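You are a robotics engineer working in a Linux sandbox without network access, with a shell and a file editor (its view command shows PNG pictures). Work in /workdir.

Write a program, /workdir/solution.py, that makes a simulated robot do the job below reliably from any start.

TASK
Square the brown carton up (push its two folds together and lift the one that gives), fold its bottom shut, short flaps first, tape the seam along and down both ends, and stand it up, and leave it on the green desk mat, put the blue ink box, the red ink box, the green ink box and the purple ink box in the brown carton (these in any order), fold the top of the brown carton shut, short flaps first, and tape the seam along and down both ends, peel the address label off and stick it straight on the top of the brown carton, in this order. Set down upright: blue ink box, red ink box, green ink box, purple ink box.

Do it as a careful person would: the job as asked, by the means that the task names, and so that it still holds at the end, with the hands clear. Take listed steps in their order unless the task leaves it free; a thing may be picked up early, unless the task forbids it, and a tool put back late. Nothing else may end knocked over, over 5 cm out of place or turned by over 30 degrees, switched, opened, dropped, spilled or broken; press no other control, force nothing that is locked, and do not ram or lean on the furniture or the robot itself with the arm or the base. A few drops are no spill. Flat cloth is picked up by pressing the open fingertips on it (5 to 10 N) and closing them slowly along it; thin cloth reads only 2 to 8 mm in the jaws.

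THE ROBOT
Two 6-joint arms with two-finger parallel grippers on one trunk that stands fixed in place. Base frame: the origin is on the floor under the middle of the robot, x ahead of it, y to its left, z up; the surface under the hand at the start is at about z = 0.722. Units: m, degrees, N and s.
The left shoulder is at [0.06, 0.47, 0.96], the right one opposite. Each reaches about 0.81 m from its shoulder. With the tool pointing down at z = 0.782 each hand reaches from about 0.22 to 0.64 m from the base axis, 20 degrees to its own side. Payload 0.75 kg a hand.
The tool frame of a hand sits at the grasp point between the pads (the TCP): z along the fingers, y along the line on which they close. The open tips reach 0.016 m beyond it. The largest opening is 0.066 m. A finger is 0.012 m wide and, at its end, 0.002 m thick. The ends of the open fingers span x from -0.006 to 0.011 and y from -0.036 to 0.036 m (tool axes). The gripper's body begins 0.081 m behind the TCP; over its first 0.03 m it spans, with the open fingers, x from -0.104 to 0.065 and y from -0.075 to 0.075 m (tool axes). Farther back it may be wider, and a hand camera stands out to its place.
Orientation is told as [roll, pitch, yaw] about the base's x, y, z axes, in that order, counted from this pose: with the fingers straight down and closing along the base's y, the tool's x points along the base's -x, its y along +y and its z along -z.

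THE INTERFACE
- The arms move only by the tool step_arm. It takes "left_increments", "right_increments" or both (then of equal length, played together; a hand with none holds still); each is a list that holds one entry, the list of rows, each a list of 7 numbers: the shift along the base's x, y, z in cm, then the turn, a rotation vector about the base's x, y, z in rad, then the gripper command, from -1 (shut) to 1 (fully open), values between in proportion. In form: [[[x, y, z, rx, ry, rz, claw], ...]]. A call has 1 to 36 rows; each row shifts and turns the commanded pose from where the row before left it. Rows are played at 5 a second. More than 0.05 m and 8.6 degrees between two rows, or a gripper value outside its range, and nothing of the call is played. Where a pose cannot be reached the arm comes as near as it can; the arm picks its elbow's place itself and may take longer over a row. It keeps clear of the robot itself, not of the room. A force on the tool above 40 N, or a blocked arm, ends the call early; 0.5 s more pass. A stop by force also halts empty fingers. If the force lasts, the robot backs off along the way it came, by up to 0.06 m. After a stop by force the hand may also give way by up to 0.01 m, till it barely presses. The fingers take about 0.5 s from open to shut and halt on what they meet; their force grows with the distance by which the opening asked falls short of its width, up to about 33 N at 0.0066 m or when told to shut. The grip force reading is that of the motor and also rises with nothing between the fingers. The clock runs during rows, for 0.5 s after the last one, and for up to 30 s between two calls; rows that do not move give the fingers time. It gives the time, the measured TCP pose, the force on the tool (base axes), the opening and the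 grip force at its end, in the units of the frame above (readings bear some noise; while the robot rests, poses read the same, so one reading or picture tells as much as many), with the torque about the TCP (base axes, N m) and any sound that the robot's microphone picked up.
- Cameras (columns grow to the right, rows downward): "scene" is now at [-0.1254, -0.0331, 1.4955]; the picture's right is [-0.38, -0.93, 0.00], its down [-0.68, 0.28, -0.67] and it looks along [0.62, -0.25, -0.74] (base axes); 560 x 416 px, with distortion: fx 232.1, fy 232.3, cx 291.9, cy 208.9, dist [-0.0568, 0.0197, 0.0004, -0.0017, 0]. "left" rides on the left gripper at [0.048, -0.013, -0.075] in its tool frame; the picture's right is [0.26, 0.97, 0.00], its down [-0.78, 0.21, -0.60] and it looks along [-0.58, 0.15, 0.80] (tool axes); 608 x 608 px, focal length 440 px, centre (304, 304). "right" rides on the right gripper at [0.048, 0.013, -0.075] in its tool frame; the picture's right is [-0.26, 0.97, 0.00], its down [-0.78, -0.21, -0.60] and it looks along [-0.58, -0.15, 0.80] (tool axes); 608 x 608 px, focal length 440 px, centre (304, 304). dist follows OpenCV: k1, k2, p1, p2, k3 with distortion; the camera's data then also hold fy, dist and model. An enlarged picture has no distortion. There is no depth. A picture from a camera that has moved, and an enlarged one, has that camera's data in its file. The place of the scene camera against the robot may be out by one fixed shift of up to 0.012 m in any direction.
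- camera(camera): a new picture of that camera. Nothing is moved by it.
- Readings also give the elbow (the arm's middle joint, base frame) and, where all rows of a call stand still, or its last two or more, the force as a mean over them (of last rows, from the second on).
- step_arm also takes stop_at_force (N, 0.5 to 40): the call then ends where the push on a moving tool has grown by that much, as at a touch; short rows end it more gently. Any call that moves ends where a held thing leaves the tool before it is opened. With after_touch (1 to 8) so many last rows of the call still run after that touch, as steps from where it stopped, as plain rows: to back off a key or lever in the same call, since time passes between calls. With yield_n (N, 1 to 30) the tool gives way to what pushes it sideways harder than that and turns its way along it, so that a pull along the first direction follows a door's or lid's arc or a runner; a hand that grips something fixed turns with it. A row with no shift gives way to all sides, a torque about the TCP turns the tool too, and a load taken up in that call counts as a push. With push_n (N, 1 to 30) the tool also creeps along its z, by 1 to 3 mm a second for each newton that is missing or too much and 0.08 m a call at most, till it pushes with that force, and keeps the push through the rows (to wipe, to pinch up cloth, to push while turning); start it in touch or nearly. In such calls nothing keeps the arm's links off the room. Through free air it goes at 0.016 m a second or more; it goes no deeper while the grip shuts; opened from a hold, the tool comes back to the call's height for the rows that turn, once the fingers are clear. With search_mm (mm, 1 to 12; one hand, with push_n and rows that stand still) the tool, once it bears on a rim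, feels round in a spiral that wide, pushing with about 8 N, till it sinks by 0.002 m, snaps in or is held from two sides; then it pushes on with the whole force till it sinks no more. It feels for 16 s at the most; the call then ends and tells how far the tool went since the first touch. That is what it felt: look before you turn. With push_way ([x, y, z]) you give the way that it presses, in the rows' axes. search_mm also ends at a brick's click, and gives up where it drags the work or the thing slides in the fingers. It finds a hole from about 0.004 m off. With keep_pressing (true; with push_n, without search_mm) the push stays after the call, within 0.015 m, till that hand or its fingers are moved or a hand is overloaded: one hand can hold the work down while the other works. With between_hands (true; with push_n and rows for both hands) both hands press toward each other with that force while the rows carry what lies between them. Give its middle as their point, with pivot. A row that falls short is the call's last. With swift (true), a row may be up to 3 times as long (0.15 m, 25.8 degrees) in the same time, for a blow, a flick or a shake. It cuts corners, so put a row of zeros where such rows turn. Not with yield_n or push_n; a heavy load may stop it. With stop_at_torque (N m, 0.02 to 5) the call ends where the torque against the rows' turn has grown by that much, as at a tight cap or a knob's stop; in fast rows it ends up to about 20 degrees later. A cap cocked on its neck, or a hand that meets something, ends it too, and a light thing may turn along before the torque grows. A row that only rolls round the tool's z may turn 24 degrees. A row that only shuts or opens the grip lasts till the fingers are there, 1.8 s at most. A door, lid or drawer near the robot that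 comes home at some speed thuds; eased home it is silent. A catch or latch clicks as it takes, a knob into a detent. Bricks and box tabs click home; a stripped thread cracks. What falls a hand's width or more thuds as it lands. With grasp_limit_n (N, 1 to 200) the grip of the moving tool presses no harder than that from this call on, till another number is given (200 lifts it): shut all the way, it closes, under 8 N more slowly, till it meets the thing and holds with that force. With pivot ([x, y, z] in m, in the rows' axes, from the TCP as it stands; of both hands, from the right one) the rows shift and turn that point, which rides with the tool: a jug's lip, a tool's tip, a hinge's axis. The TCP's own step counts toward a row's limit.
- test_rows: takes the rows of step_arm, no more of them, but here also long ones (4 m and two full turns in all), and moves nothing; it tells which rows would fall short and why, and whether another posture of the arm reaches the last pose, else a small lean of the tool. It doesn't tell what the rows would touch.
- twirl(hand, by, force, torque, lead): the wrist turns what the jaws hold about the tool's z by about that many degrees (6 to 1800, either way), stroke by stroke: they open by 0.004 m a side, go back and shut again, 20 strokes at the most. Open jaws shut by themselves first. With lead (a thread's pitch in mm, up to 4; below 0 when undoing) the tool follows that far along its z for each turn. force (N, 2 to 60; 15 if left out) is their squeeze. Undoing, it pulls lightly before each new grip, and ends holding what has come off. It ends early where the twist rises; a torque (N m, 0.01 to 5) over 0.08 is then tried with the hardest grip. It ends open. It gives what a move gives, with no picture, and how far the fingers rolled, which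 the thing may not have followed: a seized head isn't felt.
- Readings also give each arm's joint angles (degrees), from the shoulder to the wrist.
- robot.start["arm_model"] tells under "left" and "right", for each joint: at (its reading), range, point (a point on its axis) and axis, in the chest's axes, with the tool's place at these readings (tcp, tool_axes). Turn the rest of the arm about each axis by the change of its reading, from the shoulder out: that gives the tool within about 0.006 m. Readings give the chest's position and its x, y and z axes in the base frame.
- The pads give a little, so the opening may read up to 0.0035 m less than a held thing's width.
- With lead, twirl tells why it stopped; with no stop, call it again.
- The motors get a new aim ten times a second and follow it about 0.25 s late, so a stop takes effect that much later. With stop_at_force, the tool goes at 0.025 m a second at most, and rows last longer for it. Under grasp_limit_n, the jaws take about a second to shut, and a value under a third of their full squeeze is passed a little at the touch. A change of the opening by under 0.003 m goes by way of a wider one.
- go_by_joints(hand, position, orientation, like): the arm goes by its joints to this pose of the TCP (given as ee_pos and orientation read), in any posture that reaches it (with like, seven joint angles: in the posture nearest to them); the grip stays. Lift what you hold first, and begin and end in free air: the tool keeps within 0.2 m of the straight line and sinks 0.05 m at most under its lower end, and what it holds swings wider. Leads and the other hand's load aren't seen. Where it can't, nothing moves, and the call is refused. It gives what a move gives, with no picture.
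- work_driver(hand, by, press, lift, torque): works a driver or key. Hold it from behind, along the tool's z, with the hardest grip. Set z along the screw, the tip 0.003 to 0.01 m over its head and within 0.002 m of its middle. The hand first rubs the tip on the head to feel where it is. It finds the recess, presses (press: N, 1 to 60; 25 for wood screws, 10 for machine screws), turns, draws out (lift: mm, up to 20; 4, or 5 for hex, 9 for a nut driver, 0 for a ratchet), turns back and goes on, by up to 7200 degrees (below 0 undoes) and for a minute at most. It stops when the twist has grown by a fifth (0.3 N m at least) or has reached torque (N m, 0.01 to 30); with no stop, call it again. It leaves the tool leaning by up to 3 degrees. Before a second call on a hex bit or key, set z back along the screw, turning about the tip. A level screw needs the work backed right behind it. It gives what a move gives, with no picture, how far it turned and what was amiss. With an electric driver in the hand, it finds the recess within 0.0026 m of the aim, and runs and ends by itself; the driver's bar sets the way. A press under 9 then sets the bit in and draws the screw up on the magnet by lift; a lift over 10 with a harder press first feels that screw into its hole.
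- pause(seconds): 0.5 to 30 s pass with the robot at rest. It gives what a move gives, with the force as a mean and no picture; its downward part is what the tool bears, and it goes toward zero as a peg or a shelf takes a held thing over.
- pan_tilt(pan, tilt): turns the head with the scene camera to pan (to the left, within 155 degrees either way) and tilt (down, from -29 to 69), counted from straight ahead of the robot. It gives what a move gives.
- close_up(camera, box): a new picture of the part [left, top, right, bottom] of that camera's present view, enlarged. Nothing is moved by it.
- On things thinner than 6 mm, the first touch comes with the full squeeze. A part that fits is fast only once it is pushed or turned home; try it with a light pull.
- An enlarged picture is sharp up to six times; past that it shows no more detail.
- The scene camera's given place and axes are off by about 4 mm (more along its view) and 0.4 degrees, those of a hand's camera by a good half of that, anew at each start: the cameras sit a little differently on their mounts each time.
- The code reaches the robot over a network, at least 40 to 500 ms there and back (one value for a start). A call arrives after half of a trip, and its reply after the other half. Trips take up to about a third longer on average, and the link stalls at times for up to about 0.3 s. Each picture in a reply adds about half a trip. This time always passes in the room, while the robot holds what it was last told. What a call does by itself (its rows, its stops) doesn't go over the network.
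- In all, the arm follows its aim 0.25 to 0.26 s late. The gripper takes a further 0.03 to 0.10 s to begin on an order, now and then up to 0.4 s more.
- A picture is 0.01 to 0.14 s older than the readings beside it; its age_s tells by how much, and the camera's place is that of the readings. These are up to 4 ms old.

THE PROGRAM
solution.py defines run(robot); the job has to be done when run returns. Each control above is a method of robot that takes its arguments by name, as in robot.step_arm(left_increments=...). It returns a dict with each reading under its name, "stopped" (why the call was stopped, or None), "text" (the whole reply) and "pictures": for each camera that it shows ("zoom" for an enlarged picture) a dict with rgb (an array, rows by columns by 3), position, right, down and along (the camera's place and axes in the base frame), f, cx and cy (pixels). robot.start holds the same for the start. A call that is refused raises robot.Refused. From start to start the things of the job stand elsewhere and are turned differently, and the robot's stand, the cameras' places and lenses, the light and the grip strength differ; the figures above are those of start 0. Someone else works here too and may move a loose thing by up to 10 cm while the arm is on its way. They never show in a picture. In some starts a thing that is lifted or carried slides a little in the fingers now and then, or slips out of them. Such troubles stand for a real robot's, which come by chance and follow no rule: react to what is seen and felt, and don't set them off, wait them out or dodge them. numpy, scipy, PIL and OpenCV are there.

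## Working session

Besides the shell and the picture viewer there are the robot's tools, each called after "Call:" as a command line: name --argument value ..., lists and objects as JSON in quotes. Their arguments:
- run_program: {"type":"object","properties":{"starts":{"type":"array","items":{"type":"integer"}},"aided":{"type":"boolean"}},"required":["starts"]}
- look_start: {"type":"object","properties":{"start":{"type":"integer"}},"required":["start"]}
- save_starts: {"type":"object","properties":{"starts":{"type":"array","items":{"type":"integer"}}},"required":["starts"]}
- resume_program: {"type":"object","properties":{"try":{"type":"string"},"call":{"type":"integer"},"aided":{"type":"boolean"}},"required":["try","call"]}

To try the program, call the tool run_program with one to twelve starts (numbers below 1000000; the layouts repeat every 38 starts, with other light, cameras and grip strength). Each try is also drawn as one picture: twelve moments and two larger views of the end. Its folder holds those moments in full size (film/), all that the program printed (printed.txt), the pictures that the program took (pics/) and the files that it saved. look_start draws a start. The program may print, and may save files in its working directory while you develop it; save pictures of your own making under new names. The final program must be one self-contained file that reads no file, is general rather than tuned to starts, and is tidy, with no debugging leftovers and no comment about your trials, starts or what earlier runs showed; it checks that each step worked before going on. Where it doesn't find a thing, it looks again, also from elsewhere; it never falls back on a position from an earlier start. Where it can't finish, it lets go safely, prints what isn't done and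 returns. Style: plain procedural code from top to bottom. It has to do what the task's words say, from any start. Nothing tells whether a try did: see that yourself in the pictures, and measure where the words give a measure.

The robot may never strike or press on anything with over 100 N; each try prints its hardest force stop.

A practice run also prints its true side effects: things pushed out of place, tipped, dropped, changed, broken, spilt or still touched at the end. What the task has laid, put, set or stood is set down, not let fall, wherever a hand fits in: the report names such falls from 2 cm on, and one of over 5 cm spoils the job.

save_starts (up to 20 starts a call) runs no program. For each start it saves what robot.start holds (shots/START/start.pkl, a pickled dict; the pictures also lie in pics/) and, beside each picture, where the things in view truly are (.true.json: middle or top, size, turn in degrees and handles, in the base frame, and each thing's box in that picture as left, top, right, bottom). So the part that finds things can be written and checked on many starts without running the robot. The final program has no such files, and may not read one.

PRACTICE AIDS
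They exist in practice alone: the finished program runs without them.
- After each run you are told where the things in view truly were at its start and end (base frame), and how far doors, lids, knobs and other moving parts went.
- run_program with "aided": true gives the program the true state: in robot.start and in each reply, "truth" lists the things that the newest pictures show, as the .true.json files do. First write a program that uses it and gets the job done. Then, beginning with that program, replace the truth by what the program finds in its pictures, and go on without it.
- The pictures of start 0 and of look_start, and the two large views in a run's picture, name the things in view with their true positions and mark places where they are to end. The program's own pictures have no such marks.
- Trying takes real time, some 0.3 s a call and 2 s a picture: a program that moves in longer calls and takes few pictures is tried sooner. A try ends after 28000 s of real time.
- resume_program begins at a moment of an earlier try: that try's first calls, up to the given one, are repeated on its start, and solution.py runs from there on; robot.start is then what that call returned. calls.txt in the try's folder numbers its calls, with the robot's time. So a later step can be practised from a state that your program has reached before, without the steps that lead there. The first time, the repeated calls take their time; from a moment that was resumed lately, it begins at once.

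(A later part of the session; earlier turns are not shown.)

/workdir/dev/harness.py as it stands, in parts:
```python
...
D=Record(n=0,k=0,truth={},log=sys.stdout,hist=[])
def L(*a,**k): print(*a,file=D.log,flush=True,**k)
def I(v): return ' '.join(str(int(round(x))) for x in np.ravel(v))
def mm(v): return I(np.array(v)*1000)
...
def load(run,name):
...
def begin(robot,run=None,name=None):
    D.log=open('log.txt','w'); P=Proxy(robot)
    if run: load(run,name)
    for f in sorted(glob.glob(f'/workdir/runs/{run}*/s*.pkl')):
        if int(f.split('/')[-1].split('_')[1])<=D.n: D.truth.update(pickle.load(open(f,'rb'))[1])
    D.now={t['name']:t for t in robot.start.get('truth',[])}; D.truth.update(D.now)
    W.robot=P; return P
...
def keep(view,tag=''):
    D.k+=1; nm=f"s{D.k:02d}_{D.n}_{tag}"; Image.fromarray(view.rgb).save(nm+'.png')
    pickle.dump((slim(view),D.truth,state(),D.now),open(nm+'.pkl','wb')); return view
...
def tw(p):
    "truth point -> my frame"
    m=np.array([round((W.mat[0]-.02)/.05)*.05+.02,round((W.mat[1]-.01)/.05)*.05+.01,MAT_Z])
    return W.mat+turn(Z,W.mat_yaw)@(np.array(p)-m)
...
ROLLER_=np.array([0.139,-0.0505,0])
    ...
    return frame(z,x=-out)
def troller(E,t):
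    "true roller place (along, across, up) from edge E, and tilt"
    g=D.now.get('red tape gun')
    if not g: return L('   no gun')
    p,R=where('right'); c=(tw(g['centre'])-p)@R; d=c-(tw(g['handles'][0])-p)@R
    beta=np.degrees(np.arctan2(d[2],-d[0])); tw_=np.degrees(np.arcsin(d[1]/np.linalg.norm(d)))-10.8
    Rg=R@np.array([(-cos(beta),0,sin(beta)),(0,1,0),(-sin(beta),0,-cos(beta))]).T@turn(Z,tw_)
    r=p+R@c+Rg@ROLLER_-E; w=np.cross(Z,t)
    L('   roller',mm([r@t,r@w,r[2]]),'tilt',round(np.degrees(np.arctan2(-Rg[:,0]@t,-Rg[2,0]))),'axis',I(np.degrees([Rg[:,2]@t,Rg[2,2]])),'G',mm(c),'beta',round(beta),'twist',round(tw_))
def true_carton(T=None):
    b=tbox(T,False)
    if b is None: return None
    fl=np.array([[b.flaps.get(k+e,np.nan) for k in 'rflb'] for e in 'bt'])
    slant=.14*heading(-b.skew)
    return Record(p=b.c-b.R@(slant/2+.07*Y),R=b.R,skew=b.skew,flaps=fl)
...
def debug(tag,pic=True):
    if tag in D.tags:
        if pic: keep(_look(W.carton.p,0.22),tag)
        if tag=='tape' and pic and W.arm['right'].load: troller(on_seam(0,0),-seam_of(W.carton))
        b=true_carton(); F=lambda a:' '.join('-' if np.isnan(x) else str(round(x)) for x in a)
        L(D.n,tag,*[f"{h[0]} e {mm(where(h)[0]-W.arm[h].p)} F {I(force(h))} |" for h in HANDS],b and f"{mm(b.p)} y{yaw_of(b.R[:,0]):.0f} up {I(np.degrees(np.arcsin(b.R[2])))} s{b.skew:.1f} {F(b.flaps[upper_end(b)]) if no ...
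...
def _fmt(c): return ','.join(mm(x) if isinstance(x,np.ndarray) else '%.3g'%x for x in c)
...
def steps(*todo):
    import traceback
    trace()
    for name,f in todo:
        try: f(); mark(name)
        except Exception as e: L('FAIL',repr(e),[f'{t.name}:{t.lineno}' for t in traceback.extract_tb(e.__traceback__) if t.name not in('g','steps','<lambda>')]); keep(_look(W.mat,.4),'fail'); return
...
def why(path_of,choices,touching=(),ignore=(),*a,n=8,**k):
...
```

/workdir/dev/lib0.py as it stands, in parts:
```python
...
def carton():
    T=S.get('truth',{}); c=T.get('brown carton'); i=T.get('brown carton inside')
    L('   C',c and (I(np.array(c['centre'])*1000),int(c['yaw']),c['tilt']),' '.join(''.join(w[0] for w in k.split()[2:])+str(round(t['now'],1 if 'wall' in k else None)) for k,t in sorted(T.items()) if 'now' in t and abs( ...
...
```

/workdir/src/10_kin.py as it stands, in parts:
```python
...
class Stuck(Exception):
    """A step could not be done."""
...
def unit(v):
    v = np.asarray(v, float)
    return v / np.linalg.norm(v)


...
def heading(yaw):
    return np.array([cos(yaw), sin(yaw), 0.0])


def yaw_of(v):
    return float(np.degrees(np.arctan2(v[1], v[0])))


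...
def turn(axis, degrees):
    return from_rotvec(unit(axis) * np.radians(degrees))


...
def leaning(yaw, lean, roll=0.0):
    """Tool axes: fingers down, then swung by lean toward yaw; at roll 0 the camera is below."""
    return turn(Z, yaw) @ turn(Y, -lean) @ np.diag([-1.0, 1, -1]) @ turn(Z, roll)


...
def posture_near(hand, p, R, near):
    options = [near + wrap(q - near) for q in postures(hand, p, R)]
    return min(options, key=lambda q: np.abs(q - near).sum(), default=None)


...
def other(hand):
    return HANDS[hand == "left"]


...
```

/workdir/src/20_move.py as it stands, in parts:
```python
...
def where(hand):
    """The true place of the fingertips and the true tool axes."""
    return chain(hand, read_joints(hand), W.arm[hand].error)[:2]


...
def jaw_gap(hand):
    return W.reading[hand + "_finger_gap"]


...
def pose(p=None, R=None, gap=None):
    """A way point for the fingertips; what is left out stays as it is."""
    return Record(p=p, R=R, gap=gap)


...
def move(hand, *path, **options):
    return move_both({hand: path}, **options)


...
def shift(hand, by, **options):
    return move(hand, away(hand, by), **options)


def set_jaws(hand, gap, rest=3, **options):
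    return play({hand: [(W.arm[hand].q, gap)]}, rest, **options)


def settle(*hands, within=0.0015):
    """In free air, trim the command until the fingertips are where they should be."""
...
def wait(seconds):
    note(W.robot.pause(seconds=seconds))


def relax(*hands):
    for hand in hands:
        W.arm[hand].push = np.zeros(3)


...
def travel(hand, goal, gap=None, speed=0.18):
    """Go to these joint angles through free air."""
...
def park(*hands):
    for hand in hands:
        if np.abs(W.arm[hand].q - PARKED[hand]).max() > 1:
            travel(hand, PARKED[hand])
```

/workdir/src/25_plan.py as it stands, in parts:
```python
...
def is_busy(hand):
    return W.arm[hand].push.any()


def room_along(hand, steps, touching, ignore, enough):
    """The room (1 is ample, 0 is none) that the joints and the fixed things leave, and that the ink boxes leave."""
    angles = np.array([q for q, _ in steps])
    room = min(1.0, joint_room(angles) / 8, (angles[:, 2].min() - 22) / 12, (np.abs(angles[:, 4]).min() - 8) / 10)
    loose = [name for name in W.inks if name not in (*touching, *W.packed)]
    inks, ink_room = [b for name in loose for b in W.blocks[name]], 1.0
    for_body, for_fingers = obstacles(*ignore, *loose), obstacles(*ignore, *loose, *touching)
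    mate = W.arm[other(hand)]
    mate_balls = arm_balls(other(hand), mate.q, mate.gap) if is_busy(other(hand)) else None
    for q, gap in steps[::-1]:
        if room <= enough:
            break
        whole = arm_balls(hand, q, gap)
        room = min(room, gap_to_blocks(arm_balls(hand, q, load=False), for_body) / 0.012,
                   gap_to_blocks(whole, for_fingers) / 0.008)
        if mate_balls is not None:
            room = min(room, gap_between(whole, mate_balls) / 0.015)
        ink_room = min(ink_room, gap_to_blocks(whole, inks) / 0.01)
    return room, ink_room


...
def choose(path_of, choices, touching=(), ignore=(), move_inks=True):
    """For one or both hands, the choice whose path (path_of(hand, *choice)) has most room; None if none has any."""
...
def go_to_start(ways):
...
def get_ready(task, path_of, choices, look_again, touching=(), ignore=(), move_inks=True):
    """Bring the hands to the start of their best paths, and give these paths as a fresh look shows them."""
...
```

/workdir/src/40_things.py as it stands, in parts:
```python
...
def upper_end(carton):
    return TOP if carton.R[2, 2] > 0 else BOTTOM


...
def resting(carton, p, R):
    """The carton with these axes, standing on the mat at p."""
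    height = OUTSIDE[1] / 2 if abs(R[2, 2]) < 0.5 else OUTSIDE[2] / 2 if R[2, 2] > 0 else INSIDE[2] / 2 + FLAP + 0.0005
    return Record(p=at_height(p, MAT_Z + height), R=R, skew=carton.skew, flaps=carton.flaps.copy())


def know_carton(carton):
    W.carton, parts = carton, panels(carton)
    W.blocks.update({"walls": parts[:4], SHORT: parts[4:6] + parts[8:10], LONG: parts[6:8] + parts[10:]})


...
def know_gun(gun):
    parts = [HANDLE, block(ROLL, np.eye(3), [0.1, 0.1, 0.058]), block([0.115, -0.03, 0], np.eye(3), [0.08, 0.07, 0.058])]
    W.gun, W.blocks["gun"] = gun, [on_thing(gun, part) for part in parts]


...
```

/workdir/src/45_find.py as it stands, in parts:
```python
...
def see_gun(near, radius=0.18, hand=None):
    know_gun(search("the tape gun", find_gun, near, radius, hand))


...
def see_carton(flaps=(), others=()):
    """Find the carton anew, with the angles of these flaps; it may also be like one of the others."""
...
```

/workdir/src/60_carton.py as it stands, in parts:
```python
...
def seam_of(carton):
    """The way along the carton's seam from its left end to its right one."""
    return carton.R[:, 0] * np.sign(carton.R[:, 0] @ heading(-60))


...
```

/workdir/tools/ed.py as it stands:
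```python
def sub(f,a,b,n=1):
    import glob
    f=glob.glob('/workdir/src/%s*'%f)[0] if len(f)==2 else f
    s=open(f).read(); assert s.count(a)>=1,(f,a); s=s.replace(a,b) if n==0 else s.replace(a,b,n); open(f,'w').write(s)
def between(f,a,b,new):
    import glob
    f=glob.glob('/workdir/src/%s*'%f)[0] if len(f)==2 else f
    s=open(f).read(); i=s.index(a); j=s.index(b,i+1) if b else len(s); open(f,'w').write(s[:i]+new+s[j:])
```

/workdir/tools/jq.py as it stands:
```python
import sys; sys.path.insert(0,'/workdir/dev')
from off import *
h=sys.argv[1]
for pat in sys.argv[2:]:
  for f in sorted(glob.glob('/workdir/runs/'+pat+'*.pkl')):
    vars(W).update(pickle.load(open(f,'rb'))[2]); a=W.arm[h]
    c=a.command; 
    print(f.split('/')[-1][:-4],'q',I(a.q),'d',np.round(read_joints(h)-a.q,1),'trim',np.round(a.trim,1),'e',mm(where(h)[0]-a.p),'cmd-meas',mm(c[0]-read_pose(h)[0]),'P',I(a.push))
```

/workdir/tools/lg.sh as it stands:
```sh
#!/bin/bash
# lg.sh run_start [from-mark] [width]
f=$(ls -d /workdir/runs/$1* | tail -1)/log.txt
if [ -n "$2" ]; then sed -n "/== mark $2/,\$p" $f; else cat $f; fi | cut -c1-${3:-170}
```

View /workdir/pics/m.png

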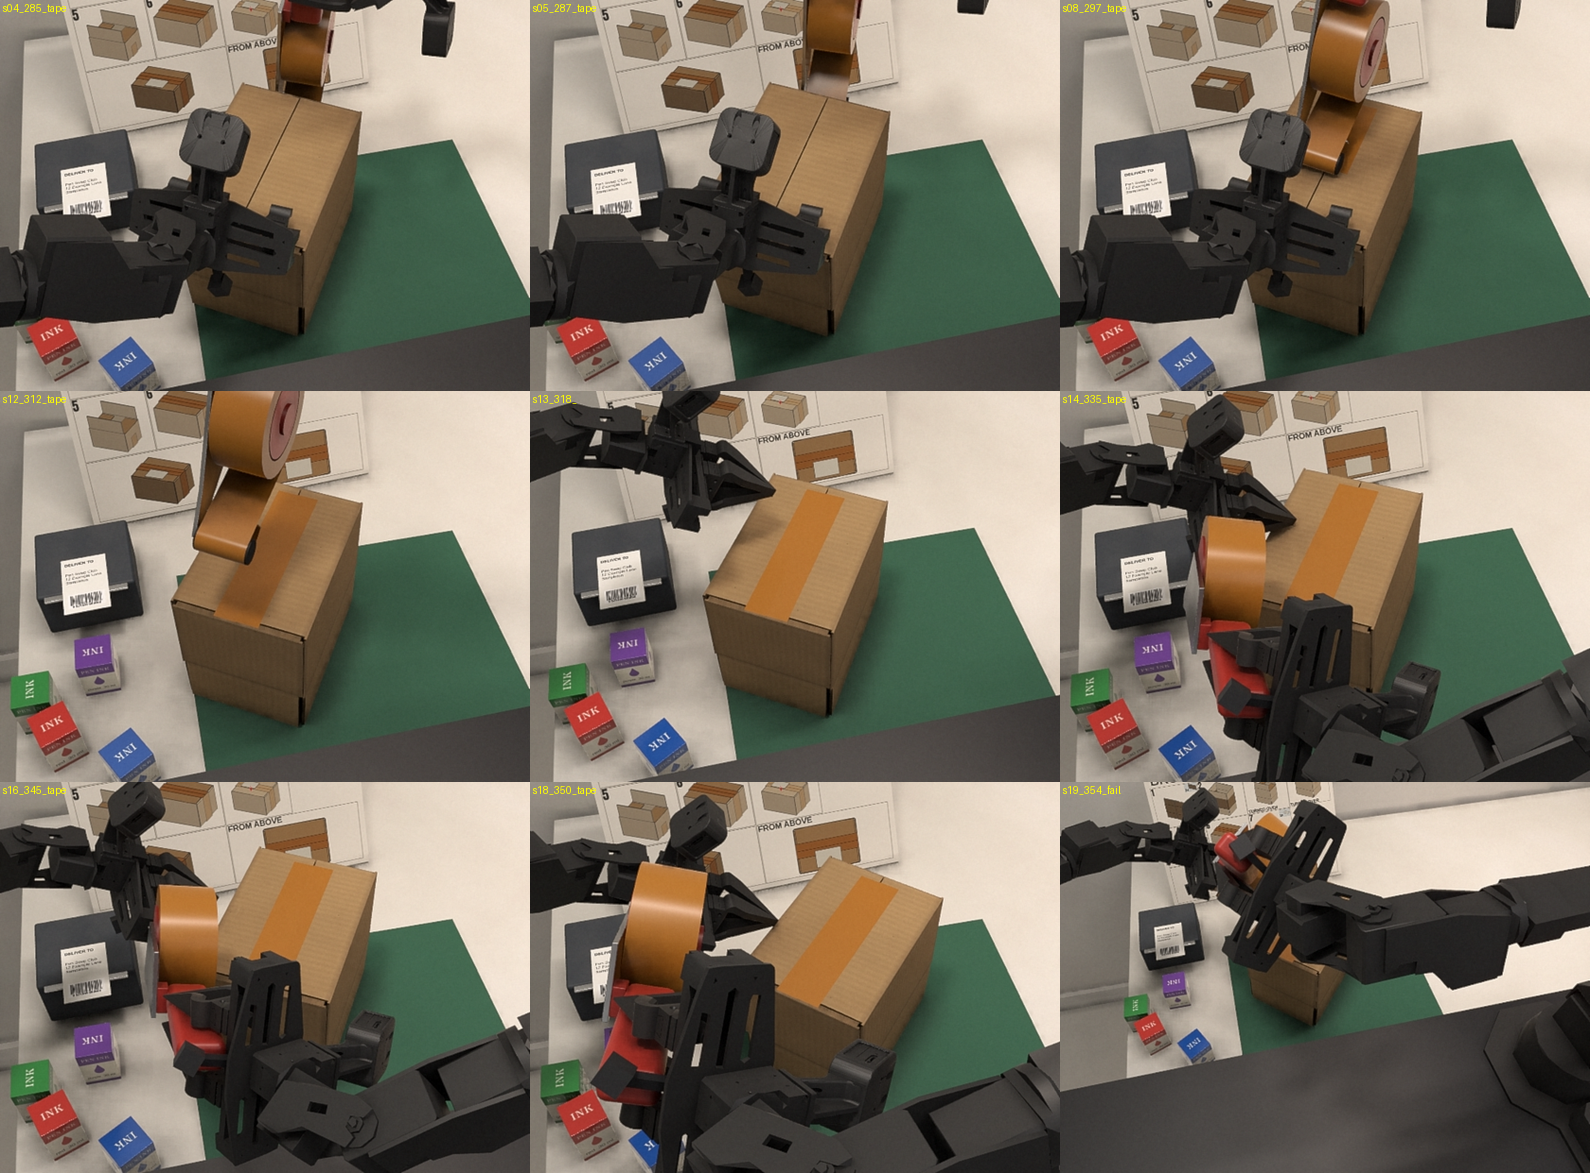

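```bash
cd /workdir
cat > src/70_tape.py <<'E'
# ---------------------------------------------------------------- taping

# The fingertips' place and the tool's axes in the gun's axes: the lifted gun swings until its handle rests on the hand.
GUN_GRIP, GUN_HOLD = np.array([-0.046, -0.0175, -0.015]), leaning(0, 60, 180)
ROLLER_RADIUS = 0.012


def path_to_gun(hand, lean, swing):
    R, p = W.gun.R @ leaning(swing, lean, 180), W.gun.p + W.gun.R @ (GUN_GRIP - 0.004 * Z)
    return [pose(p + 0.085 * Z, R, 0.055), pose(p + 0.045 * Z, R), pose(p)]


def holds_gun():
    return 0.015 < jaw_gap("right") < 0.032


def take_gun():
    choices = [(lean, swing) for swing in (0, 5, -5, 10, -10) for lean in (22, 12, 32, 0)]
    for _ in range(3):
        above, near, down = get_ready("take the tape gun", path_to_gun, {"right": choices},
                                      lambda: see_gun(W.gun.p), ["desk"], ["gun"], False)["right"]
        move("right", near)
        settle("right")
        if move("right", down, speed=0.05, rest=1):
            set_jaws("right", 0.0, rest=5, grasp_limit_n=200)
            if holds_gun():
                balls = np.array([(*(ROLL + 0.027 * heading(yaw)), 0.033) for yaw in range(0, 360, 60)]
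                                 + [(0.115, -0.033, 0, 0.036), (-0.09, -0.017, 0, 0.02), (-0.14, -0.017, 0, 0.02)])
                balls[:, :3] = (balls[:, :3] - GUN_GRIP) @ GUN_HOLD
                W.arm["right"].load = Record(mass=0.4, centre=(0.03 * X - GUN_GRIP) @ GUN_HOLD, balls=balls,
                                             contact=(ROLLER - GUN_GRIP) @ GUN_HOLD)
                del W.blocks["gun"]
                move("right", pose(down.p + 0.23 * Z), speed=0.05)
                return debug("gun")
            set_jaws("right", above.gap)
        move("right", above)
    raise Stuck("the tape gun cannot be gripped")


def put_gun_back():
    """Stand the gun on its nose and lower the handle, which turns in the fingers."""
    def path_of(hand, lean, swing):
        down = path_to_gun(hand, lean, swing)
        ahead, slopes = W.gun.R @ heading(swing), np.linspace(60 - lean, 3, 6)
        arc = [down[2].p + 0.19 * ((1 - cos(slope)) * ahead + sin(slope) * Z) for slope in slopes]
        return [pose(p, down[0].R, 0.0) for p in (arc[0] + 0.06 * Z, *arc, down[2].p + 0.002 * Z)]

    choices = [(lean, swing) for swing in (0, 7, -7, 14, -14) for lean in (32, 22, 12, 0)]
    ways = choose(path_of, {"right": choices}, ["desk"], move_inks=False)
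    if not (ways and go_to_start(ways)):
        raise Stuck("the tape gun cannot be put back")
    move("right", *path_of("right", *ways["right"].choice), speed=0.04, rest=1)
    debug("gun")
    W.arm["right"].load = None
    move("right", pose(gap=0.022), pose(gap=0.03), pose(gap=0.055), rest=2)
    shift("right", 0.085 * Z)
    know_gun(W.gun)
    see_gun(W.gun.p)


def on_seam(along, height):
    """The place that far along the seam from the carton's right end, and that high over its shut flaps."""
    return W.carton.p + (OUTSIDE[0] / 2 - along) * seam_of(W.carton) + (OUTSIDE[2] / 2 + height) * Z


def roller_at(along, height, tilt):
    """The hand's pose with the middle of the gun's roller there, and the handle tilted forward."""
    forward = -seam_of(W.carton)
    gun = turn(np.cross(Z, forward), tilt) @ np.column_stack([-Z, -forward, np.cross(Z, forward)])
    return pose(on_seam(along, height) + gun @ (GUN_GRIP - ROLLER), gun @ GUN_HOLD, 0.0)


def bear_on(hand, aim, push):
    """Press on what is at the aim with that force; gives how far from the aim it is met."""
    arm, depth = W.arm[hand], 0.0
    arm.push, contact = push, arm.load.contact if arm.load else np.zeros(3)
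    for _ in range(3):
        move(hand, pose(aim.p + depth * unit(push), aim.R), speed=0.03, rest=2)
        p, R = where(hand)
        error = (p + R @ contact - arm.p - arm.R @ contact) @ unit(push)
        depth = min(depth + error, 0.02)
        if abs(error) < 0.001:
            break
    return depth * unit(push)


def roll_tape(path, push):
    """Press the roller on and roll it along the path."""
    off = bear_on("right", path[0], push)
    for aim in path:
        move("right", pose(aim.p + off, aim.R), speed=0.03, spin_speed=15, rest=1)
        debug("tape")


def hold_flaps_shut():
    """Press both long flaps flat with the left hand's open fingers, one on either side of the seam."""
    def path_of(hand, lean, roll):
        R = leaning(yaw_of(seam_of(W.carton)), lean, roll)
        return [pose(on_seam(0.15, height), R, OPEN) for height in (0.08, 0.055, 0.005)]

    choices = [(lean, roll) for roll in (0, 180) for lean in (50, 44, 57)]
    _, near, down = get_ready("hold the flaps", path_of, {"left": choices}, lambda: see_carton(LONG), ignore=CARTON)["left"]
    move("left", near)
    settle("left")
    bear_on("left", down, -22 * Z)
    W.carton.flaps[upper_end(W.carton)] = 90
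    know_carton(W.carton)
    debug("tape")


def hold_carton_down():
    """Press on the middle of the carton's top from its far side with the left hand."""
    def path_of(hand, along, swing, lean):
        R, p = leaning(yaw_of(seam_of(W.carton)) - swing, lean), on_seam(along, 0.005)
        p = p + 0.015 * np.cross(Z, seam_of(W.carton))
        return [pose(p + 0.04 * Z - 0.1 * R[:, 2], R, 0.0), pose(p + 0.02 * Z), pose(p)]

    choices = [(along, swing, lean) for along in (0.11, 0.09, 0.07) for swing in (70, 60, 80, 50) for lean in (58, 52, 65)]
    _, near, down = get_ready("hold the carton", path_of, {"left": choices}, lambda: None, CARTON, move_inks=False)["left"]
    move("left", near)
    bear_on("left", down, -20 * Z)


def let_go_of_carton():
    relax("left")
    shift("left", 0.03 * Z - 0.05 * W.arm["left"].R[:, 2])


def lay_tape():
    """Roll the tape up the carton's right end, along the seam and down the left end."""
    def path_of(hand, first, last):
        r, end = ROLLER_RADIUS, OUTSIDE[0] + ROLLER_RADIUS
        return [roller_at(*place) for place in (
            (-0.04, 0.03, first), (-0.03, -0.065, first),
            (-r, -0.065, first), (-r, -0.004, first),
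            (-0.015, 0.022, first), (0.006, 0.022, first),
            (0.006, r, first), (0.05, r, first), (0.095, r, first),
            (0.15, r, (first + last) / 2), (0.2, r, last),
            (end + 0.008, 0.02, last), (end + 0.008, -0.008, last),
            (end, -0.008, last), (end, -0.06, last),
            (end + 0.03, -0.05, last), (end + 0.03, 0.06, last))]

    choices = [(first, last) for last in (55, 50, 62) for first in (-5, 2, -15)]
    path = get_ready("tape the seam", path_of, {"right": choices}, lambda: None, CARTON, ["arm"], False)["right"]
    along = seam_of(W.carton)
    move("right", path[1], speed=0.06)
    settle("right")
    debug("tape")
    roll_tape(path[2:4], -7 * along)
    relax("right")
    move("right", *path[4:6], speed=0.04)
    roll_tape(path[6:9], -8 * Z)
    let_go_of_carton()
    park("left")
    roll_tape(path[8:11], -8 * Z)
    hold_carton_down()
    relax("right")
    shift("right", 0.008 * Z)
    move("right", *path[11:13], speed=0.04)
    roll_tape(path[13:15], 7 * along)
    relax("right")
    move("right", *path[15:], speed=0.05)
    debug("tape")
    let_go_of_carton()
    park("left")
E
PYTHONPATH=tools python3 - <<'E'
from ed import *
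sub('25',"if is_busy(other(hand)) else None",'if is_busy(other(hand)) and "arm" not in ignore else None')
between('dev/harness.py','def troller','def true_carton','''def gun_in_hand():
    g=D.now.get('red tape gun')
    if not g: return None
    p,R=where('right'); c=(tw(g['centre'])-p)@R; d=c-(tw(g['handles'][0])-p)@R
    beta=np.degrees(np.arctan2(d[2],d[0])); tw_=np.degrees(np.arcsin(-d[1]/np.linalg.norm(d)))-10.8
    Rtg=leaning(0,beta,180).T@turn(Z,tw_)
    return p+R@c,R@Rtg,f"grip {mm(-c@Rtg)} b{beta:.0f} tw{tw_:.0f} gap {1000*jaw_gap('right'):.1f}/{W.reading['right_grip_force']:.0f}N"
def troller(E,t):
    "true roller place (along, across, up) from edge E, and tilt"
    g=gun_in_hand()
    if not g: return L('   no gun')
    c,Rg,s=g; r=c+Rg@ROLLER_-E; w=np.cross(Z,t)
    L('   roller',mm([r@t,r@w,r[2]]),'tilt',round(np.degrees(np.arctan2(-Rg[:,0]@t,-Rg[2,0]))),s)
''')
sub('dev/harness.py','''        if pic: keep(_look(W.carton.p,0.22),tag)''','''        if tag=='gun': keep(_look(W.arm['right'].p,0.22),tag); return L(D.n,'gun',(gun_in_hand() or '  -')[2])
        if pic: keep(_look(W.carton.p+.05*Z*(tag=='tape'),0.22),tag)''')
E
cat > /tmp/t2.py <<'E'
import sys; sys.path.insert(0,'/workdir/dev')
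from off import *
import harness as H
class Stop(Exception): pass
def fake(task,path_of,choices,look_again,touching=(),ignore=(),move_inks=True):
    t=time.time(); r=choose(path_of,choices,touching,ignore,move_inks)
    print('  ',task,r and ' '.join(f"{h[0]}({H._fmt(w.choice)}) r{w.room:.2f} {I(w.steps[0][0])} > {I(w.steps[-1][0])}" for h,w in r.items()),'%.1fs'%(time.time()-t))
    if r is None or min(w.room for w in r.values())<.6: why(path_of,choices,touching,ignore)
    for h,w in (r or {}).items():
        W.arm[h].q,W.arm[h].gap=w.steps[-1]
        if task=='tape the seam': a=path_of(h,*w.choice)[10]; W.arm[h].q=posture_near(h,a.p,a.R,W.arm[h].q)
    raise Stop
H.get_ready=fake
def T(f):
    try: f()
    except Stop: pass
for s in (0,8,21,34):
    load(f'057_start{s}','survey')
    for n in INKS: W.blocks.pop(n)
    W.inks={}; W.yaw+=float(sys.argv[1]); print(s,W.mat,W.spot,W.yaw)
    T(take_gun); W.blocks.pop('gun')
    balls = np.array([(*(ROLL + 0.027 * heading(yaw)), 0.033) for yaw in range(0, 360, 60)]+ [(0.115, -0.033, 0, 0.036), (-0.09, -0.017, 0, 0.02), (-0.14, -0.017, 0, 0.02)])
    balls[:, :3] = (balls[:, :3] - GUN_GRIP) @ GUN_HOLD
    W.arm["right"].load = Record(mass=0.4, centre=(0.03 * X - GUN_GRIP) @ GUN_HOLD, balls=balls,contact=(ROLLER - GUN_GRIP) @ GUN_HOLD)
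    for end in (0,1):
        f=np.zeros((2,4))+90*end; f[end]=90
        know_carton(resting(Record(skew=90.,flaps=f),W.spot,turn(Z,W.yaw)@turn(X,180*(1-end))))
        relax(*HANDS); T(hold_flaps_shut); T(lay_tape); W.arm['right'].push=-Z; T(hold_carton_down)
E
python3 /tmp/t2.py 0
```

```text
0 [ 0.426 -0.188  0.722] [ 0.386 -0.098  0.722] -29.28903794016538
   take the tape gun r(32,0) r1.00 -21 2 147 84 19 69 > -21 24 147 142 29 8 0.0s
   hold the flaps l(50,0) r1.00 -75 29 75 51 47 -71 > -75 34 81 61 40 -85 0.0s
   tape the seam r(2,55) r1.00 26 31 35 14 92 -34 > 100 33 52 -62 101 15 0.0s
   hold the carton l(0.11,70,58) r1.00 -40 25 82 122 -57 -93 > -48 41 73 116 -47 -88 0.0s
   hold the flaps l(50,0) r1.00 -75 33 81 60 40 -83 > -75 40 84 71 36 -98 0.0s
   tape the seam r(-5,55) r1.00 22 33 46 21 85 -39 > 100 33 64 -61 94 26 0.0s
   hold the carton l(0.11,70,58) r1.00 -40 30 87 115 -52 -81 > -48 48 75 108 -44 -78 0.0s
8 [ 0.373 -0.189  0.722] [ 0.393 -0.099  0.722] -29.922692251221996
   take the tape gun r(0,0) r1.00 -12 13 121 1 47 163 > -12 27 122 1 32 163 0.0s
   hold the flaps l(50,0) r1.00 -71 28 76 43 46 -68 > -71 33 82 53 39 -81 0.0s
   tape the seam r(2,55) r1.00 26 29 38 15 87 -30 > 100 33 51 -60 97 19 0.0s
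   hold the carton l(0.11,70,58) r1.00 -36 27 79 115 -58 -91 > -44 42 71 110 -48 -88 0.0s
   hold the flaps l(50,0) r1.00 -71 32 82 52 39 -80 > -71 39 85 64 34 -95 0.0s
   tape the seam r(2,55) r1.00 26 24 59 16 71 -34 > 100 34 64 -59 91 30 0.1s
   hold the carton l(0.11,70,58) r1.00 -36 31 85 109 -54 -80 > -44 48 73 103 -45 -77 0.0s
21 [ 0.419 -0.239  0.722] [ 0.389 -0.099  0.722] -29.574277716454475
   take the tape gun r(22,0) r1.00 -24 14 125 -152 -30 -64 > -24 28 125 -128 -19 -91 0.0s
   hold the flaps l(50,0) r1.00 -72 28 75 44 46 -68 > -72 34 81 54 38 -82 0.0s
   tape the seam r(2,55) r1.00 27 29 40 12 84 -30 > 101 34 52 -63 96 19 0.0s
   hold the carton l(0.11,70,58) r1.00 -37 26 80 115 -58 -91 > -45 42 71 110 -48 -87 0.0s
   hold the flaps l(50,0) r1.00 -72 33 81 53 39 -80 > -72 40 84 65 34 -95 0.0s
   tape the seam r(-5,55) r1.00 23 31 50 19 77 -36 > 101 34 64 -62 89 30 0.0s
   hold the carton l(0.11,70,58) r1.00 -37 31 85 109 -54 -79 > -45 48 73 103 -46 -76 0.0s
34 [ 0.522 -0.237  0.722] [ 0.442 -0.097  0.722] -33.71516341506801
   take the tape gun r(22,0) r1.00 -16 25 105 20 33 127 > -16 37 105 30 23 115 0.0s
   hold the flaps l(50,0) r1.00 -65 31 71 38 42 -53 > -65 35 78 50 34 -67 0.0s
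   tape the seam None 0.0s
   why r (-5,55)reach (2,55)reach (-15,55)reach (-5,50)reach (2,50)reach (-15,50)reach (-5,62)reach (2,62)reach
   hold the carton l(0.11,70,58) r1.00 -32 40 55 121 -68 -95 > -40 54 47 120 -58 -94 0.0s
   hold the flaps l(50,0) r1.00 -65 35 77 48 34 -65 > -65 42 81 63 29 -82 0.0s
   tape the seam r(2,55) r1.00 25 33 45 12 75 -33 > 94 40 53 -63 89 22 0.1s
   hold the carton l(0.11,70,58) r1.00 -32 44 62 118 -63 -85 > -40 60 50 115 -55 -86 0.0s
```

```bash
cd /workdir; PYTHONPATH=tools python3 - <<'E'
from ed import *
sub('70','''            (-0.04, 0.03, first), (-0.03, -0.065, first),''','''            (-0.03, 0.02, first + 15), (-0.03, -0.065, first),''')
sub('70','''            (-0.015, 0.022, first), (0.006, 0.022, first),
            (0.006, r, first), (0.05, r, first), (0.095, r, first),''','''            (-0.015, 0.022, first + 10), (0.006, 0.022, first + 10),
            (0.006, r, first + 10), (0.05, r, 0), (0.095, r, -5),''')
sub('70','(0.15, r, (first + last) / 2)','(0.15, r, 20)')
sub('70','for first in (-5, 2, -15)','for first in (-5, 1, 6)')
E
python3 /tmp/t2.py 0 | grep -A1 'tape the'
cat > solution.py <<'E'
import sys; sys.path.insert(0,'/workdir/dev')
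from harness import *
def run(robot):
    P=begin(robot,'057_start8','long'); D.tags={'tape','gun'}
    steps(('hold',hold_flaps_shut),('gun',take_gun),('strip',lay_tape),('back',put_gun_back))
E
```

```text
   tape the seam r(-5,55) r1.00 33 20 56 5 78 -33 > 100 33 52 -62 101 15 0.0s
   hold the carton l(0.11,70,58) r1.00 -40 25 82 122 -57 -93 > -48 41 73 116 -47 -88 0.0s
--
   tape the seam r(-5,55) r1.00 33 17 72 5 64 -34 > 100 33 64 -61 94 26 0.0s
   hold the carton l(0.11,70,58) r1.00 -40 30 87 115 -52 -81 > -48 48 75 108 -44 -78 0.0s
--
   tape the seam r(-5,55) r1.00 32 19 57 6 74 -28 > 100 33 51 -60 97 19 0.0s
   hold the carton l(0.11,70,58) r1.00 -36 27 79 115 -58 -91 > -44 42 71 110 -48 -88 0.0s
--
   tape the seam r(-5,55) r1.00 32 17 73 7 60 -29 > 100 34 64 -59 91 30 0.0s
   hold the carton l(0.11,70,58) r1.00 -36 31 85 109 -54 -80 > -44 48 73 103 -45 -77 0.0s
--
   tape the seam r(-5,55) r1.00 34 18 58 3 71 -28 > 101 34 52 -63 96 19 0.0s
   hold the carton l(0.11,70,58) r1.00 -37 26 80 115 -58 -91 > -45 42 71 110 -48 -87 0.0s
--
   tape the seam r(-5,55) r1.00 34 16 74 4 58 -30 > 101 34 64 -62 89 30 0.0s
   hold the carton l(0.11,70,58) r1.00 -37 31 85 109 -54 -79 > -45 48 73 103 -46 -76 0.0s
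--
   tape the seam r(1,55) r1.00 35 23 52 -5 71 -26 > 94 41 38 -64 96 10 0.1s
   hold the carton l(0.11,70,58) r1.00 -32 40 55 121 -68 -95 > -40 54 47 120 -58 -94 0.0s
--
   tape the seam r(-5,55) r1.00 31 24 62 3 62 -30 > 94 40 53 -63 89 22 0.0s
   hold the carton l(0.11,70,58) r1.00 -32 44 62 118 -63 -85 > -40 60 50 115 -55 -86 0.0s
```

Call:
resume_program --try "057_start8" --call 252 --aided true

```text
start 8: the program ran to its end; ended at 771 s after 81 calls; force stops 0; side effects: none; picture: runs/059_start8/film.png
truly, at the start (base frame, m): brown carton middle [0.39, -0.207, 0.724], turned -110.0 degrees; green desk mat top [0.37, -0.19, 0.722], turned -90.0 degrees; blue ink box middle [0.241, 0.088, 0.751], turned 121.0 degrees; brown carton inside top [0.343, -0.19, 0.795], turned -110.0 degrees; red ink box middle [0.291, 0.164, 0.751], turned -69.0 degrees; green ink box middle [0.399, 0.042, 0.751], turned -159.0 degrees; purple ink box middle [0.377, 0.117, 0.751], turned 90.0 degrees; address label middle [0.47, 0.119, 0.795], turned -88.0 degrees; brown carton left wall middle [0.4, -0.178, 0.73], turned to 2.0 degrees (shut 90.0, open 0.0); brown carton left bottom flap middle [0.318, -0.148, 0.73], turned to 0.0 degrees (shut 90.0, open 0.0); brown carton front bottom flap middle [0.304, -0.175, 0.724], turned to 0.0 degrees (shut 90.0, open 0.0); brown carton back wall middle [0.342, -0.338, 0.733], turned to 178.0 degrees (shut 90.0, open 0.0); brown carton back bottom flap middle [0.256, -0.307, 0.733], turned to 0.0 degrees (shut 90.0, open 0.0); brown carton left top flap middle [0.482, -0.208, 0.73], turned to 0.0 degrees (shut 90.0, open 0.0); brown carton front top flap middle [0.476, -0.238, 0.724], turned to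 0.0 degrees (shut 90.0, open 0.0); brown carton back top flap middle [0.427, -0.369, 0.733], turned to 0.0 degrees (shut 90.0, open 0.0)
truly, at the end (base frame, m): brown carton middle [0.181, 0.046, 0.846], turned -93.0 degrees; green desk mat top [0.37, -0.19, 0.722], turned -90.0 degrees; blue ink box middle [0.219, 0.17, 0.751], turned 92.0 degrees; red ink box middle [0.286, 0.174, 0.751], turned -85.0 degrees; green ink box middle [0.34, 0.188, 0.751], turned 0.0 degrees; address label middle [0.47, 0.119, 0.795], turned -88.0 degrees; red tape gun middle [0.444, -0.513, 0.749], turned 8.0 degrees
truly, parts that move: brown carton left wall turns from 90 (shut) to 0 (open) degrees: 2 at the start, 2 to 92.4 on the way, 89.9 at the end; brown carton left bottom flap turns from 90 (shut) to 0 (open) degrees: 0 at the start, 0 to 90 on the way, 86.2 at the end; brown carton front bottom flap turns from 90 (shut) to 0 (open) degrees: 0 at the start, 0 to 90.3 on the way, 44.7 at the end; brown carton back wall turns from 90 (shut) to 0 (open) degrees: 178 at the start, 87.6 to 178 on the way, 90.1 at the end; brown carton back bottom flap turns from 90 (shut) to 0 (open) degrees: 0 at the start, 0 to 90.3 on the way, 42.4 at the end; brown carton left top flap turns from 90 (shut) to 0 (open) degrees: 0 at the start, 0 to 0 on the way, 0 at the end; brown carton front top flap turns from 90 (shut) to 0 (open) degrees: 0 at the start, 0 to 0 on the way, 0 at the end; brown carton back top flap turns from 90 (shut) to 0 (open) degrees: 0 at the start, -1.3 to 2.1 on the way, -1.3 at the end
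```

```bash
cd /workdir; tools/lg.sh 059
```

```text
252 choose hold_flaps_shut l(50,0) r1.00 0s
254 carton 385 -97 -31 err -1 2 -1 y1.4 t0 skew 87/90 flaps 84 46 88 51 / 87 53 87 53 (- - 0 -) q 71 2 2 x1
261 bear 0 0 3
262 tape l e -3 0 0 F 1 -7 15 | r e 0 2 7 F 2 2 -1 | 386 -100 848 y-32 up 0 0 -90 s90.0 90 90 90 90
== mark hold call 263 t 596.9
263 choose path_to_gun r(0,0) r1.00 0s
265 red tape gun 438 -514 749 err 0 6 0 y-1 tilt0
271 gun grip -48 -19 -19 b5 tw0 gap 21.8/28N
== mark gun call 272 t 619.3
272 choose lay_tape r(-5,55) r1.00 0s
   roller -29 34 -58 tilt -6 grip -44 -18 -19 b50 tw-0 gap 21.8/28N
276 tape l e -4 1 0 F 1 -2 14 | r e 0 0 -1 F -12 -4 -8 | 386 -100 848 y-32 up 0 0 -90 s90.0 90 90 90 90
279 bear -17 10 0
   roller -9 39 -62 tilt 0 grip -46 -18 -19 b49 tw6 gap 23.1/28N
281 tape l e -4 1 1 F 0 0 14 | r e -1 1 0 F 17 1 -3 | 383 -99 848 y-33 up 0 0 -90 s89.9 90 90 90 90
   roller -2 36 -3 tilt 0 grip -46 -19 -19 b50 tw6 gap 23.1/28N
283 tape l e -4 1 1 F 0 2 14 | r e -6 5 -2 F -6 -8 -9 | 372 -96 849 y-35 up 0 0 -90 s87.2 90 90 90 90
287 bear 0 0 -20
   roller -1 47 -13 tilt 6 grip -47 -18 -19 b49 tw0 gap 21.8/28N
289 tape l e -4 1 1 F 0 0 13 | r e 1 -4 -12 F 14 7 0 | 373 -97 848 y-35 up 0 0 -90 s87.2 90 90 90 90
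   roller 1 56 -16 tilt 9 grip -48 -18 -19 b49 tw6 gap 23.1/27N
291 tape l e -4 1 1 F 0 0 14 | r e 12 -19 -13 F 14 5 -1 | 372 -96 848 y-36 up 0 0 -90 s87.2 90 90 90 90
   roller 27 80 -11 tilt 8 grip -49 -20 -18 b41 tw9 gap 24.1/28N
293 tape l e -4 1 1 F 0 1 13 | r e 15 -21 -13 F 15 3 -2 | 345 -99 849 y-49 up 1 0 -89 s87.2 90 90 90 90
298 bear 0 0 -20
   roller 88 68 -7 tilt -4 grip -50 -18 -19 b42 tw-0 gap 21.8/27N
300 tape l e 1 -2 -3 F 4 0 1 | r e 1 -3 -11 F 11 8 -1 | 308 -54 849 y-51 up 1 0 -89 s88.0 88 53 88 53
   roller 152 72 -9 tilt 19 grip -50 -18 -19 b42 tw-0 gap 21.8/28N
302 tape l e 0 -2 -3 F 2 1 0 | r e 1 -6 -14 F -2 -9 -9 | 284 -10 850 y-67 up 2 0 -88 s92.4 89 52 89 52
   roller 206 64 -11 tilt 53 grip -51 -18 -19 b42 tw0 gap 21.8/28N
304 tape l e 0 -2 -3 F 4 1 2 | r e 9 -4 -6 F 3 -11 -2 | 258 36 847 y-86 up 0 -1 -89 s90.8 88 52 88 50
304 choose hold_carton_down l(0.11,70,58) r1.00 0s
310 bear 0 0 -20
315 bear 17 -10 0
   roller 183 53 3 tilt 56 grip -50 -18 -20 b46 tw-1 gap 21.8/28N
317 tape l e 3 10 -26 F 1 2 7 | r e 20 -7 3 F -2 12 -4 | 259 36 848 y-85 up 0 0 -89 s90.7 88 52 - 36
   roller 176 72 -24 tilt 61 grip -50 -17 -20 b38 tw1 gap 21.8/28N
319 tape l e 1 8 -26 F 1 0 7 | r e 26 -8 11 F -1 0 5 | 259 34 847 y-85 up 0 -1 -89 s91.1 89 74 88 37
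   roller 257 54 60 tilt 53 grip -52 -18 -18 b44 tw-1 gap 21.8/28N
321 tape l e -3 8 -31 F 1 1 3 | r e 0 -1 0 F 3 -14 -8 | 256 43 847 y-93 up 0 -1 -89 s89.9 86 45 - 42
== mark strip call 324 t 740.0
324 choose put_gun_back r(0,0) r1.00 0s
329 gun grip -54 -19 -17 b1 tw-0 gap 21.8/28N
332 red tape gun 447 -505 749 err 0 7 0 y-1 tilt0
== mark back call 333 t 771.2
```

```bash
cd /workdir; PYTHONPATH=tools python3 - <<'E'
from ed import *
sub('70','''                move("right", pose(down.p + 0.23 * Z), speed=0.05)
                return debug("gun")''','''                return seat_gun()''')
sub('70','''            set_jaws("right", 0.0, rest=5, grasp_limit_n=200)''','''            set_jaws("right", 0.0, rest=5, grasp_limit_n=14)''')
sub('70','''def take_gun():''','''def seat_gun():
    """Lift the gun in a light grip, so that it swings until its handle rests on the hand; then grip it hard."""
    shift("right", 0.17 * Z, speed=0.05)
    debug("gun")
    q = W.arm["right"].q
    for upper, fore in ((q[1] - 8, 0), (q[1] - 8, 0)):
        options = [np.r_[q[0], -5, 105, wrist] for wrist in ((0, 30, 170), (0, 30, -170), (170, -30, 0), (-170, -30, 0))]
        travel("right", min(options, key=lambda option: np.abs(option - q).sum()), speed=0.1)
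        wait(2)
        debug("gun")
    set_jaws("right", 0.0, grasp_limit_n=200)
    debug("gun")


def take_gun():''')
E
```

```text
(no output)
```

Call:
resume_program --try "057_start8" --call 252 --aided true

```text
start 8: the program ran to its end; ended at 787 s after 88 calls; force stops 0; side effects: none; picture: runs/060_start8/film.png
truly, at the start (base frame, m): brown carton middle [0.39, -0.207, 0.724], turned -110.0 degrees; green desk mat top [0.37, -0.19, 0.722], turned -90.0 degrees; blue ink box middle [0.241, 0.088, 0.751], turned 121.0 degrees; brown carton inside top [0.343, -0.19, 0.795], turned -110.0 degrees; red ink box middle [0.291, 0.164, 0.751], turned -69.0 degrees; green ink box middle [0.399, 0.042, 0.751], turned -159.0 degrees; purple ink box middle [0.377, 0.117, 0.751], turned 90.0 degrees; address label middle [0.47, 0.119, 0.795], turned -88.0 degrees; brown carton left wall middle [0.4, -0.178, 0.73], turned to 2.0 degrees (shut 90.0, open 0.0); brown carton left bottom flap middle [0.318, -0.148, 0.73], turned to 0.0 degrees (shut 90.0, open 0.0); brown carton front bottom flap middle [0.304, -0.175, 0.724], turned to 0.0 degrees (shut 90.0, open 0.0); brown carton back wall middle [0.342, -0.338, 0.733], turned to 178.0 degrees (shut 90.0, open 0.0); brown carton back bottom flap middle [0.256, -0.307, 0.733], turned to 0.0 degrees (shut 90.0, open 0.0); brown carton left top flap middle [0.482, -0.208, 0.73], turned to 0.0 degrees (shut 90.0, open 0.0); brown carton front top flap middle [0.476, -0.238, 0.724], turned to 0.0 degrees (shut 90.0, open 0.0); brown carton back top flap middle [0.427, -0.369, 0.733], turned to 0.0 degrees (shut 90.0, open 0.0)
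truly, at the end (base frame, m): brown carton middle [0.18, 0.049, 0.846], turned -93.0 degrees; green desk mat top [0.37, -0.19, 0.722], turned -90.0 degrees; blue ink box middle [0.217, 0.175, 0.751], turned 93.0 degrees; red ink box middle [0.285, 0.178, 0.751], turned -87.0 degrees; green ink box middle [0.34, 0.188, 0.751], turned 0.0 degrees; address label middle [0.47, 0.119, 0.795], turned -88.0 degrees; red tape gun middle [0.446, -0.515, 0.749], turned 9.0 degrees
truly, parts that move: brown carton left wall turns from 90 (shut) to 0 (open) degrees: 2 at the start, 2 to 90.6 on the way, 90.5 at the end; brown carton left bottom flap turns from 90 (shut) to 0 (open) degrees: 0 at the start, 0 to 90 on the way, 86.6 at the end; brown carton front bottom flap turns from 90 (shut) to 0 (open) degrees: 0 at the start, 0 to 90.3 on the way, 46 at the end; brown carton back wall turns from 90 (shut) to 0 (open) degrees: 178 at the start, 89.3 to 178 on the way, 89.5 at the end; brown carton back bottom flap turns from 90 (shut) to 0 (open) degrees: 0 at the start, 0 to 90.3 on the way, 42.4 at the end; brown carton left top flap turns from 90 (shut) to 0 (open) degrees: 0 at the start, 0 to 0 on the way, 0 at the end; brown carton front top flap turns from 90 (shut) to 0 (open) degrees: 0 at the start, 0 to 0 on the way, 0 at the end; brown carton back top flap turns from 90 (shut) to 0 (open) degrees: 0 at the start, -1 to 2.1 on the way, -1 at the end
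```

```bash
cd /workdir; tools/lg.sh 060 hold | sed 's/up 0 0 -90//'
```

```text
== mark hold call 262 t 595.5
262 choose path_to_gun r(0,0) r1.00 0s
264 red tape gun 438 -514 749 err 0 6 0 y-1 tilt0
270 gun grip -44 -19 -21 b49 tw-1 gap 21.8/13N
273 gun grip -44 -20 -20 b48 tw-0 gap 21.8/13N
276 gun grip -44 -19 -21 b49 tw-0 gap 21.8/13N
278 gun grip -44 -19 -20 b49 tw0 gap 21.8/28N
== mark gun call 279 t 634.0
279 choose lay_tape r(-5,55) r1.00 0s
   roller -31 43 -56 tilt -5 grip -46 -18 -21 b48 tw-0 gap 21.8/28N
284 tape l e -1 2 0 F -1 1 12 | r e 1 -1 1 F -10 -4 -7 | 386 -99 848 y-33  s90.1 90 90 90 90
287 bear -17 10 0
   roller -1 42 -62 tilt 0 grip -47 -19 -21 b48 tw6 gap 23.4/28N
289 tape l e -1 2 0 F -1 0 12 | r e -7 6 0 F 16 3 -2 | 374 -95 848 y-35  s87.2 90 90 90 90
   roller 1 42 -1 tilt 0 grip -47 -18 -20 b48 tw6 gap 23.4/29N
291 tape l e -1 2 0 F 0 1 13 | r e -8 7 0 F -7 -8 -10 | 372 -95 849 y-36  s87.2 90 90 90 90
295 bear 0 0 -20
   roller 3 49 -8 tilt 6 grip -47 -18 -21 b48 tw-0 gap 21.8/28N
297 tape l e -1 2 0 F -1 0 13 | r e 0 -3 -8 F 12 6 0 | 372 -96 848 y-36  s87.2 90 90 90 90
   roller 6 61 -12 tilt 7 grip -48 -18 -21 b48 tw4 gap 22.4/28N
299 tape l e -1 2 0 F 0 0 13 | r e 12 -18 -11 F 14 5 -1 | 369 -96 848 y-38  s87.2 90 90 90 90
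   roller 46 95 0 tilt 6 grip -50 -20 -20 b36 tw6 gap 23.4/28N
301 tape l e -1 2 0 F 0 0 12 | r e 6 -12 -11 F 10 4 -3 | 334 -97 848 y-56  s87.2 90 90 90 90
306 bear 0 0 -20
   roller 89 64 -8 tilt -4 grip -52 -18 -22 b44 tw-0 gap 21.8/28N
308 tape l e 0 1 -1 F 5 1 2 | r e 0 -2 -8 F 10 8 0 | 313 -45 849 y-56  s87.9 88 53 88 53
   roller 155 67 -9 tilt 19 grip -51 -19 -22 b44 tw-1 gap 21.8/28N
310 tape l e -1 1 -2 F 4 0 1 | r e -1 -4 -11 F -3 -8 -6 | 283 -2 849 y-67 up 1 0 -89 s89.9 87 53 87 53
   roller 210 57 -12 tilt 52 grip -50 -18 -21 b44 tw-0 gap 21.8/28N
312 tape l e -1 1 -1 F 2 0 0 | r e 5 -1 -2 F 3 -12 -2 | 256 42 847 y-87 up 0 -1 -89 s90.5 87 50 87 51
312 choose hold_carton_down l(0.11,70,58) r1.00 0s
317 bear 0 0 -20
322 bear 17 -10 0
   roller 183 50 4 tilt 56 grip -50 -17 -22 b47 tw-1 gap 21.8/27N
324 tape l e 1 9 -27 F 1 2 8 | r e 20 -8 6 F -2 10 -6 | 258 43 848 y-86  s90.5 87 53 - 38
   roller 176 65 -28 tilt 60 grip -51 -17 -22 b41 tw1 gap 21.8/28N
326 tape l e 0 8 -26 F 0 1 7 | r e 24 -7 12 F -2 -1 5 | 258 41 848 y-86 up 0 -1 -89 s90.7 89 75 88 38
   roller 257 50 59 tilt 53 grip -53 -18 -20 b47 tw-1 gap 21.8/27N
328 tape l e -4 7 -31 F 1 1 2 | r e -2 -3 3 F 3 -13 -9 | 255 47 847 y-93 up 0 -1 -89 s90.5 87 46 - 42
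== mark strip call 331 t 756.3
331 choose put_gun_back r(0,0) r1.00 0s
336 gun grip -56 -19 -20 b2 tw-0 gap 21.8/28N
339 red tape gun 449 -507 749 err -1 7 0 y-2 tilt0
== mark back call 340 t 787.2
```

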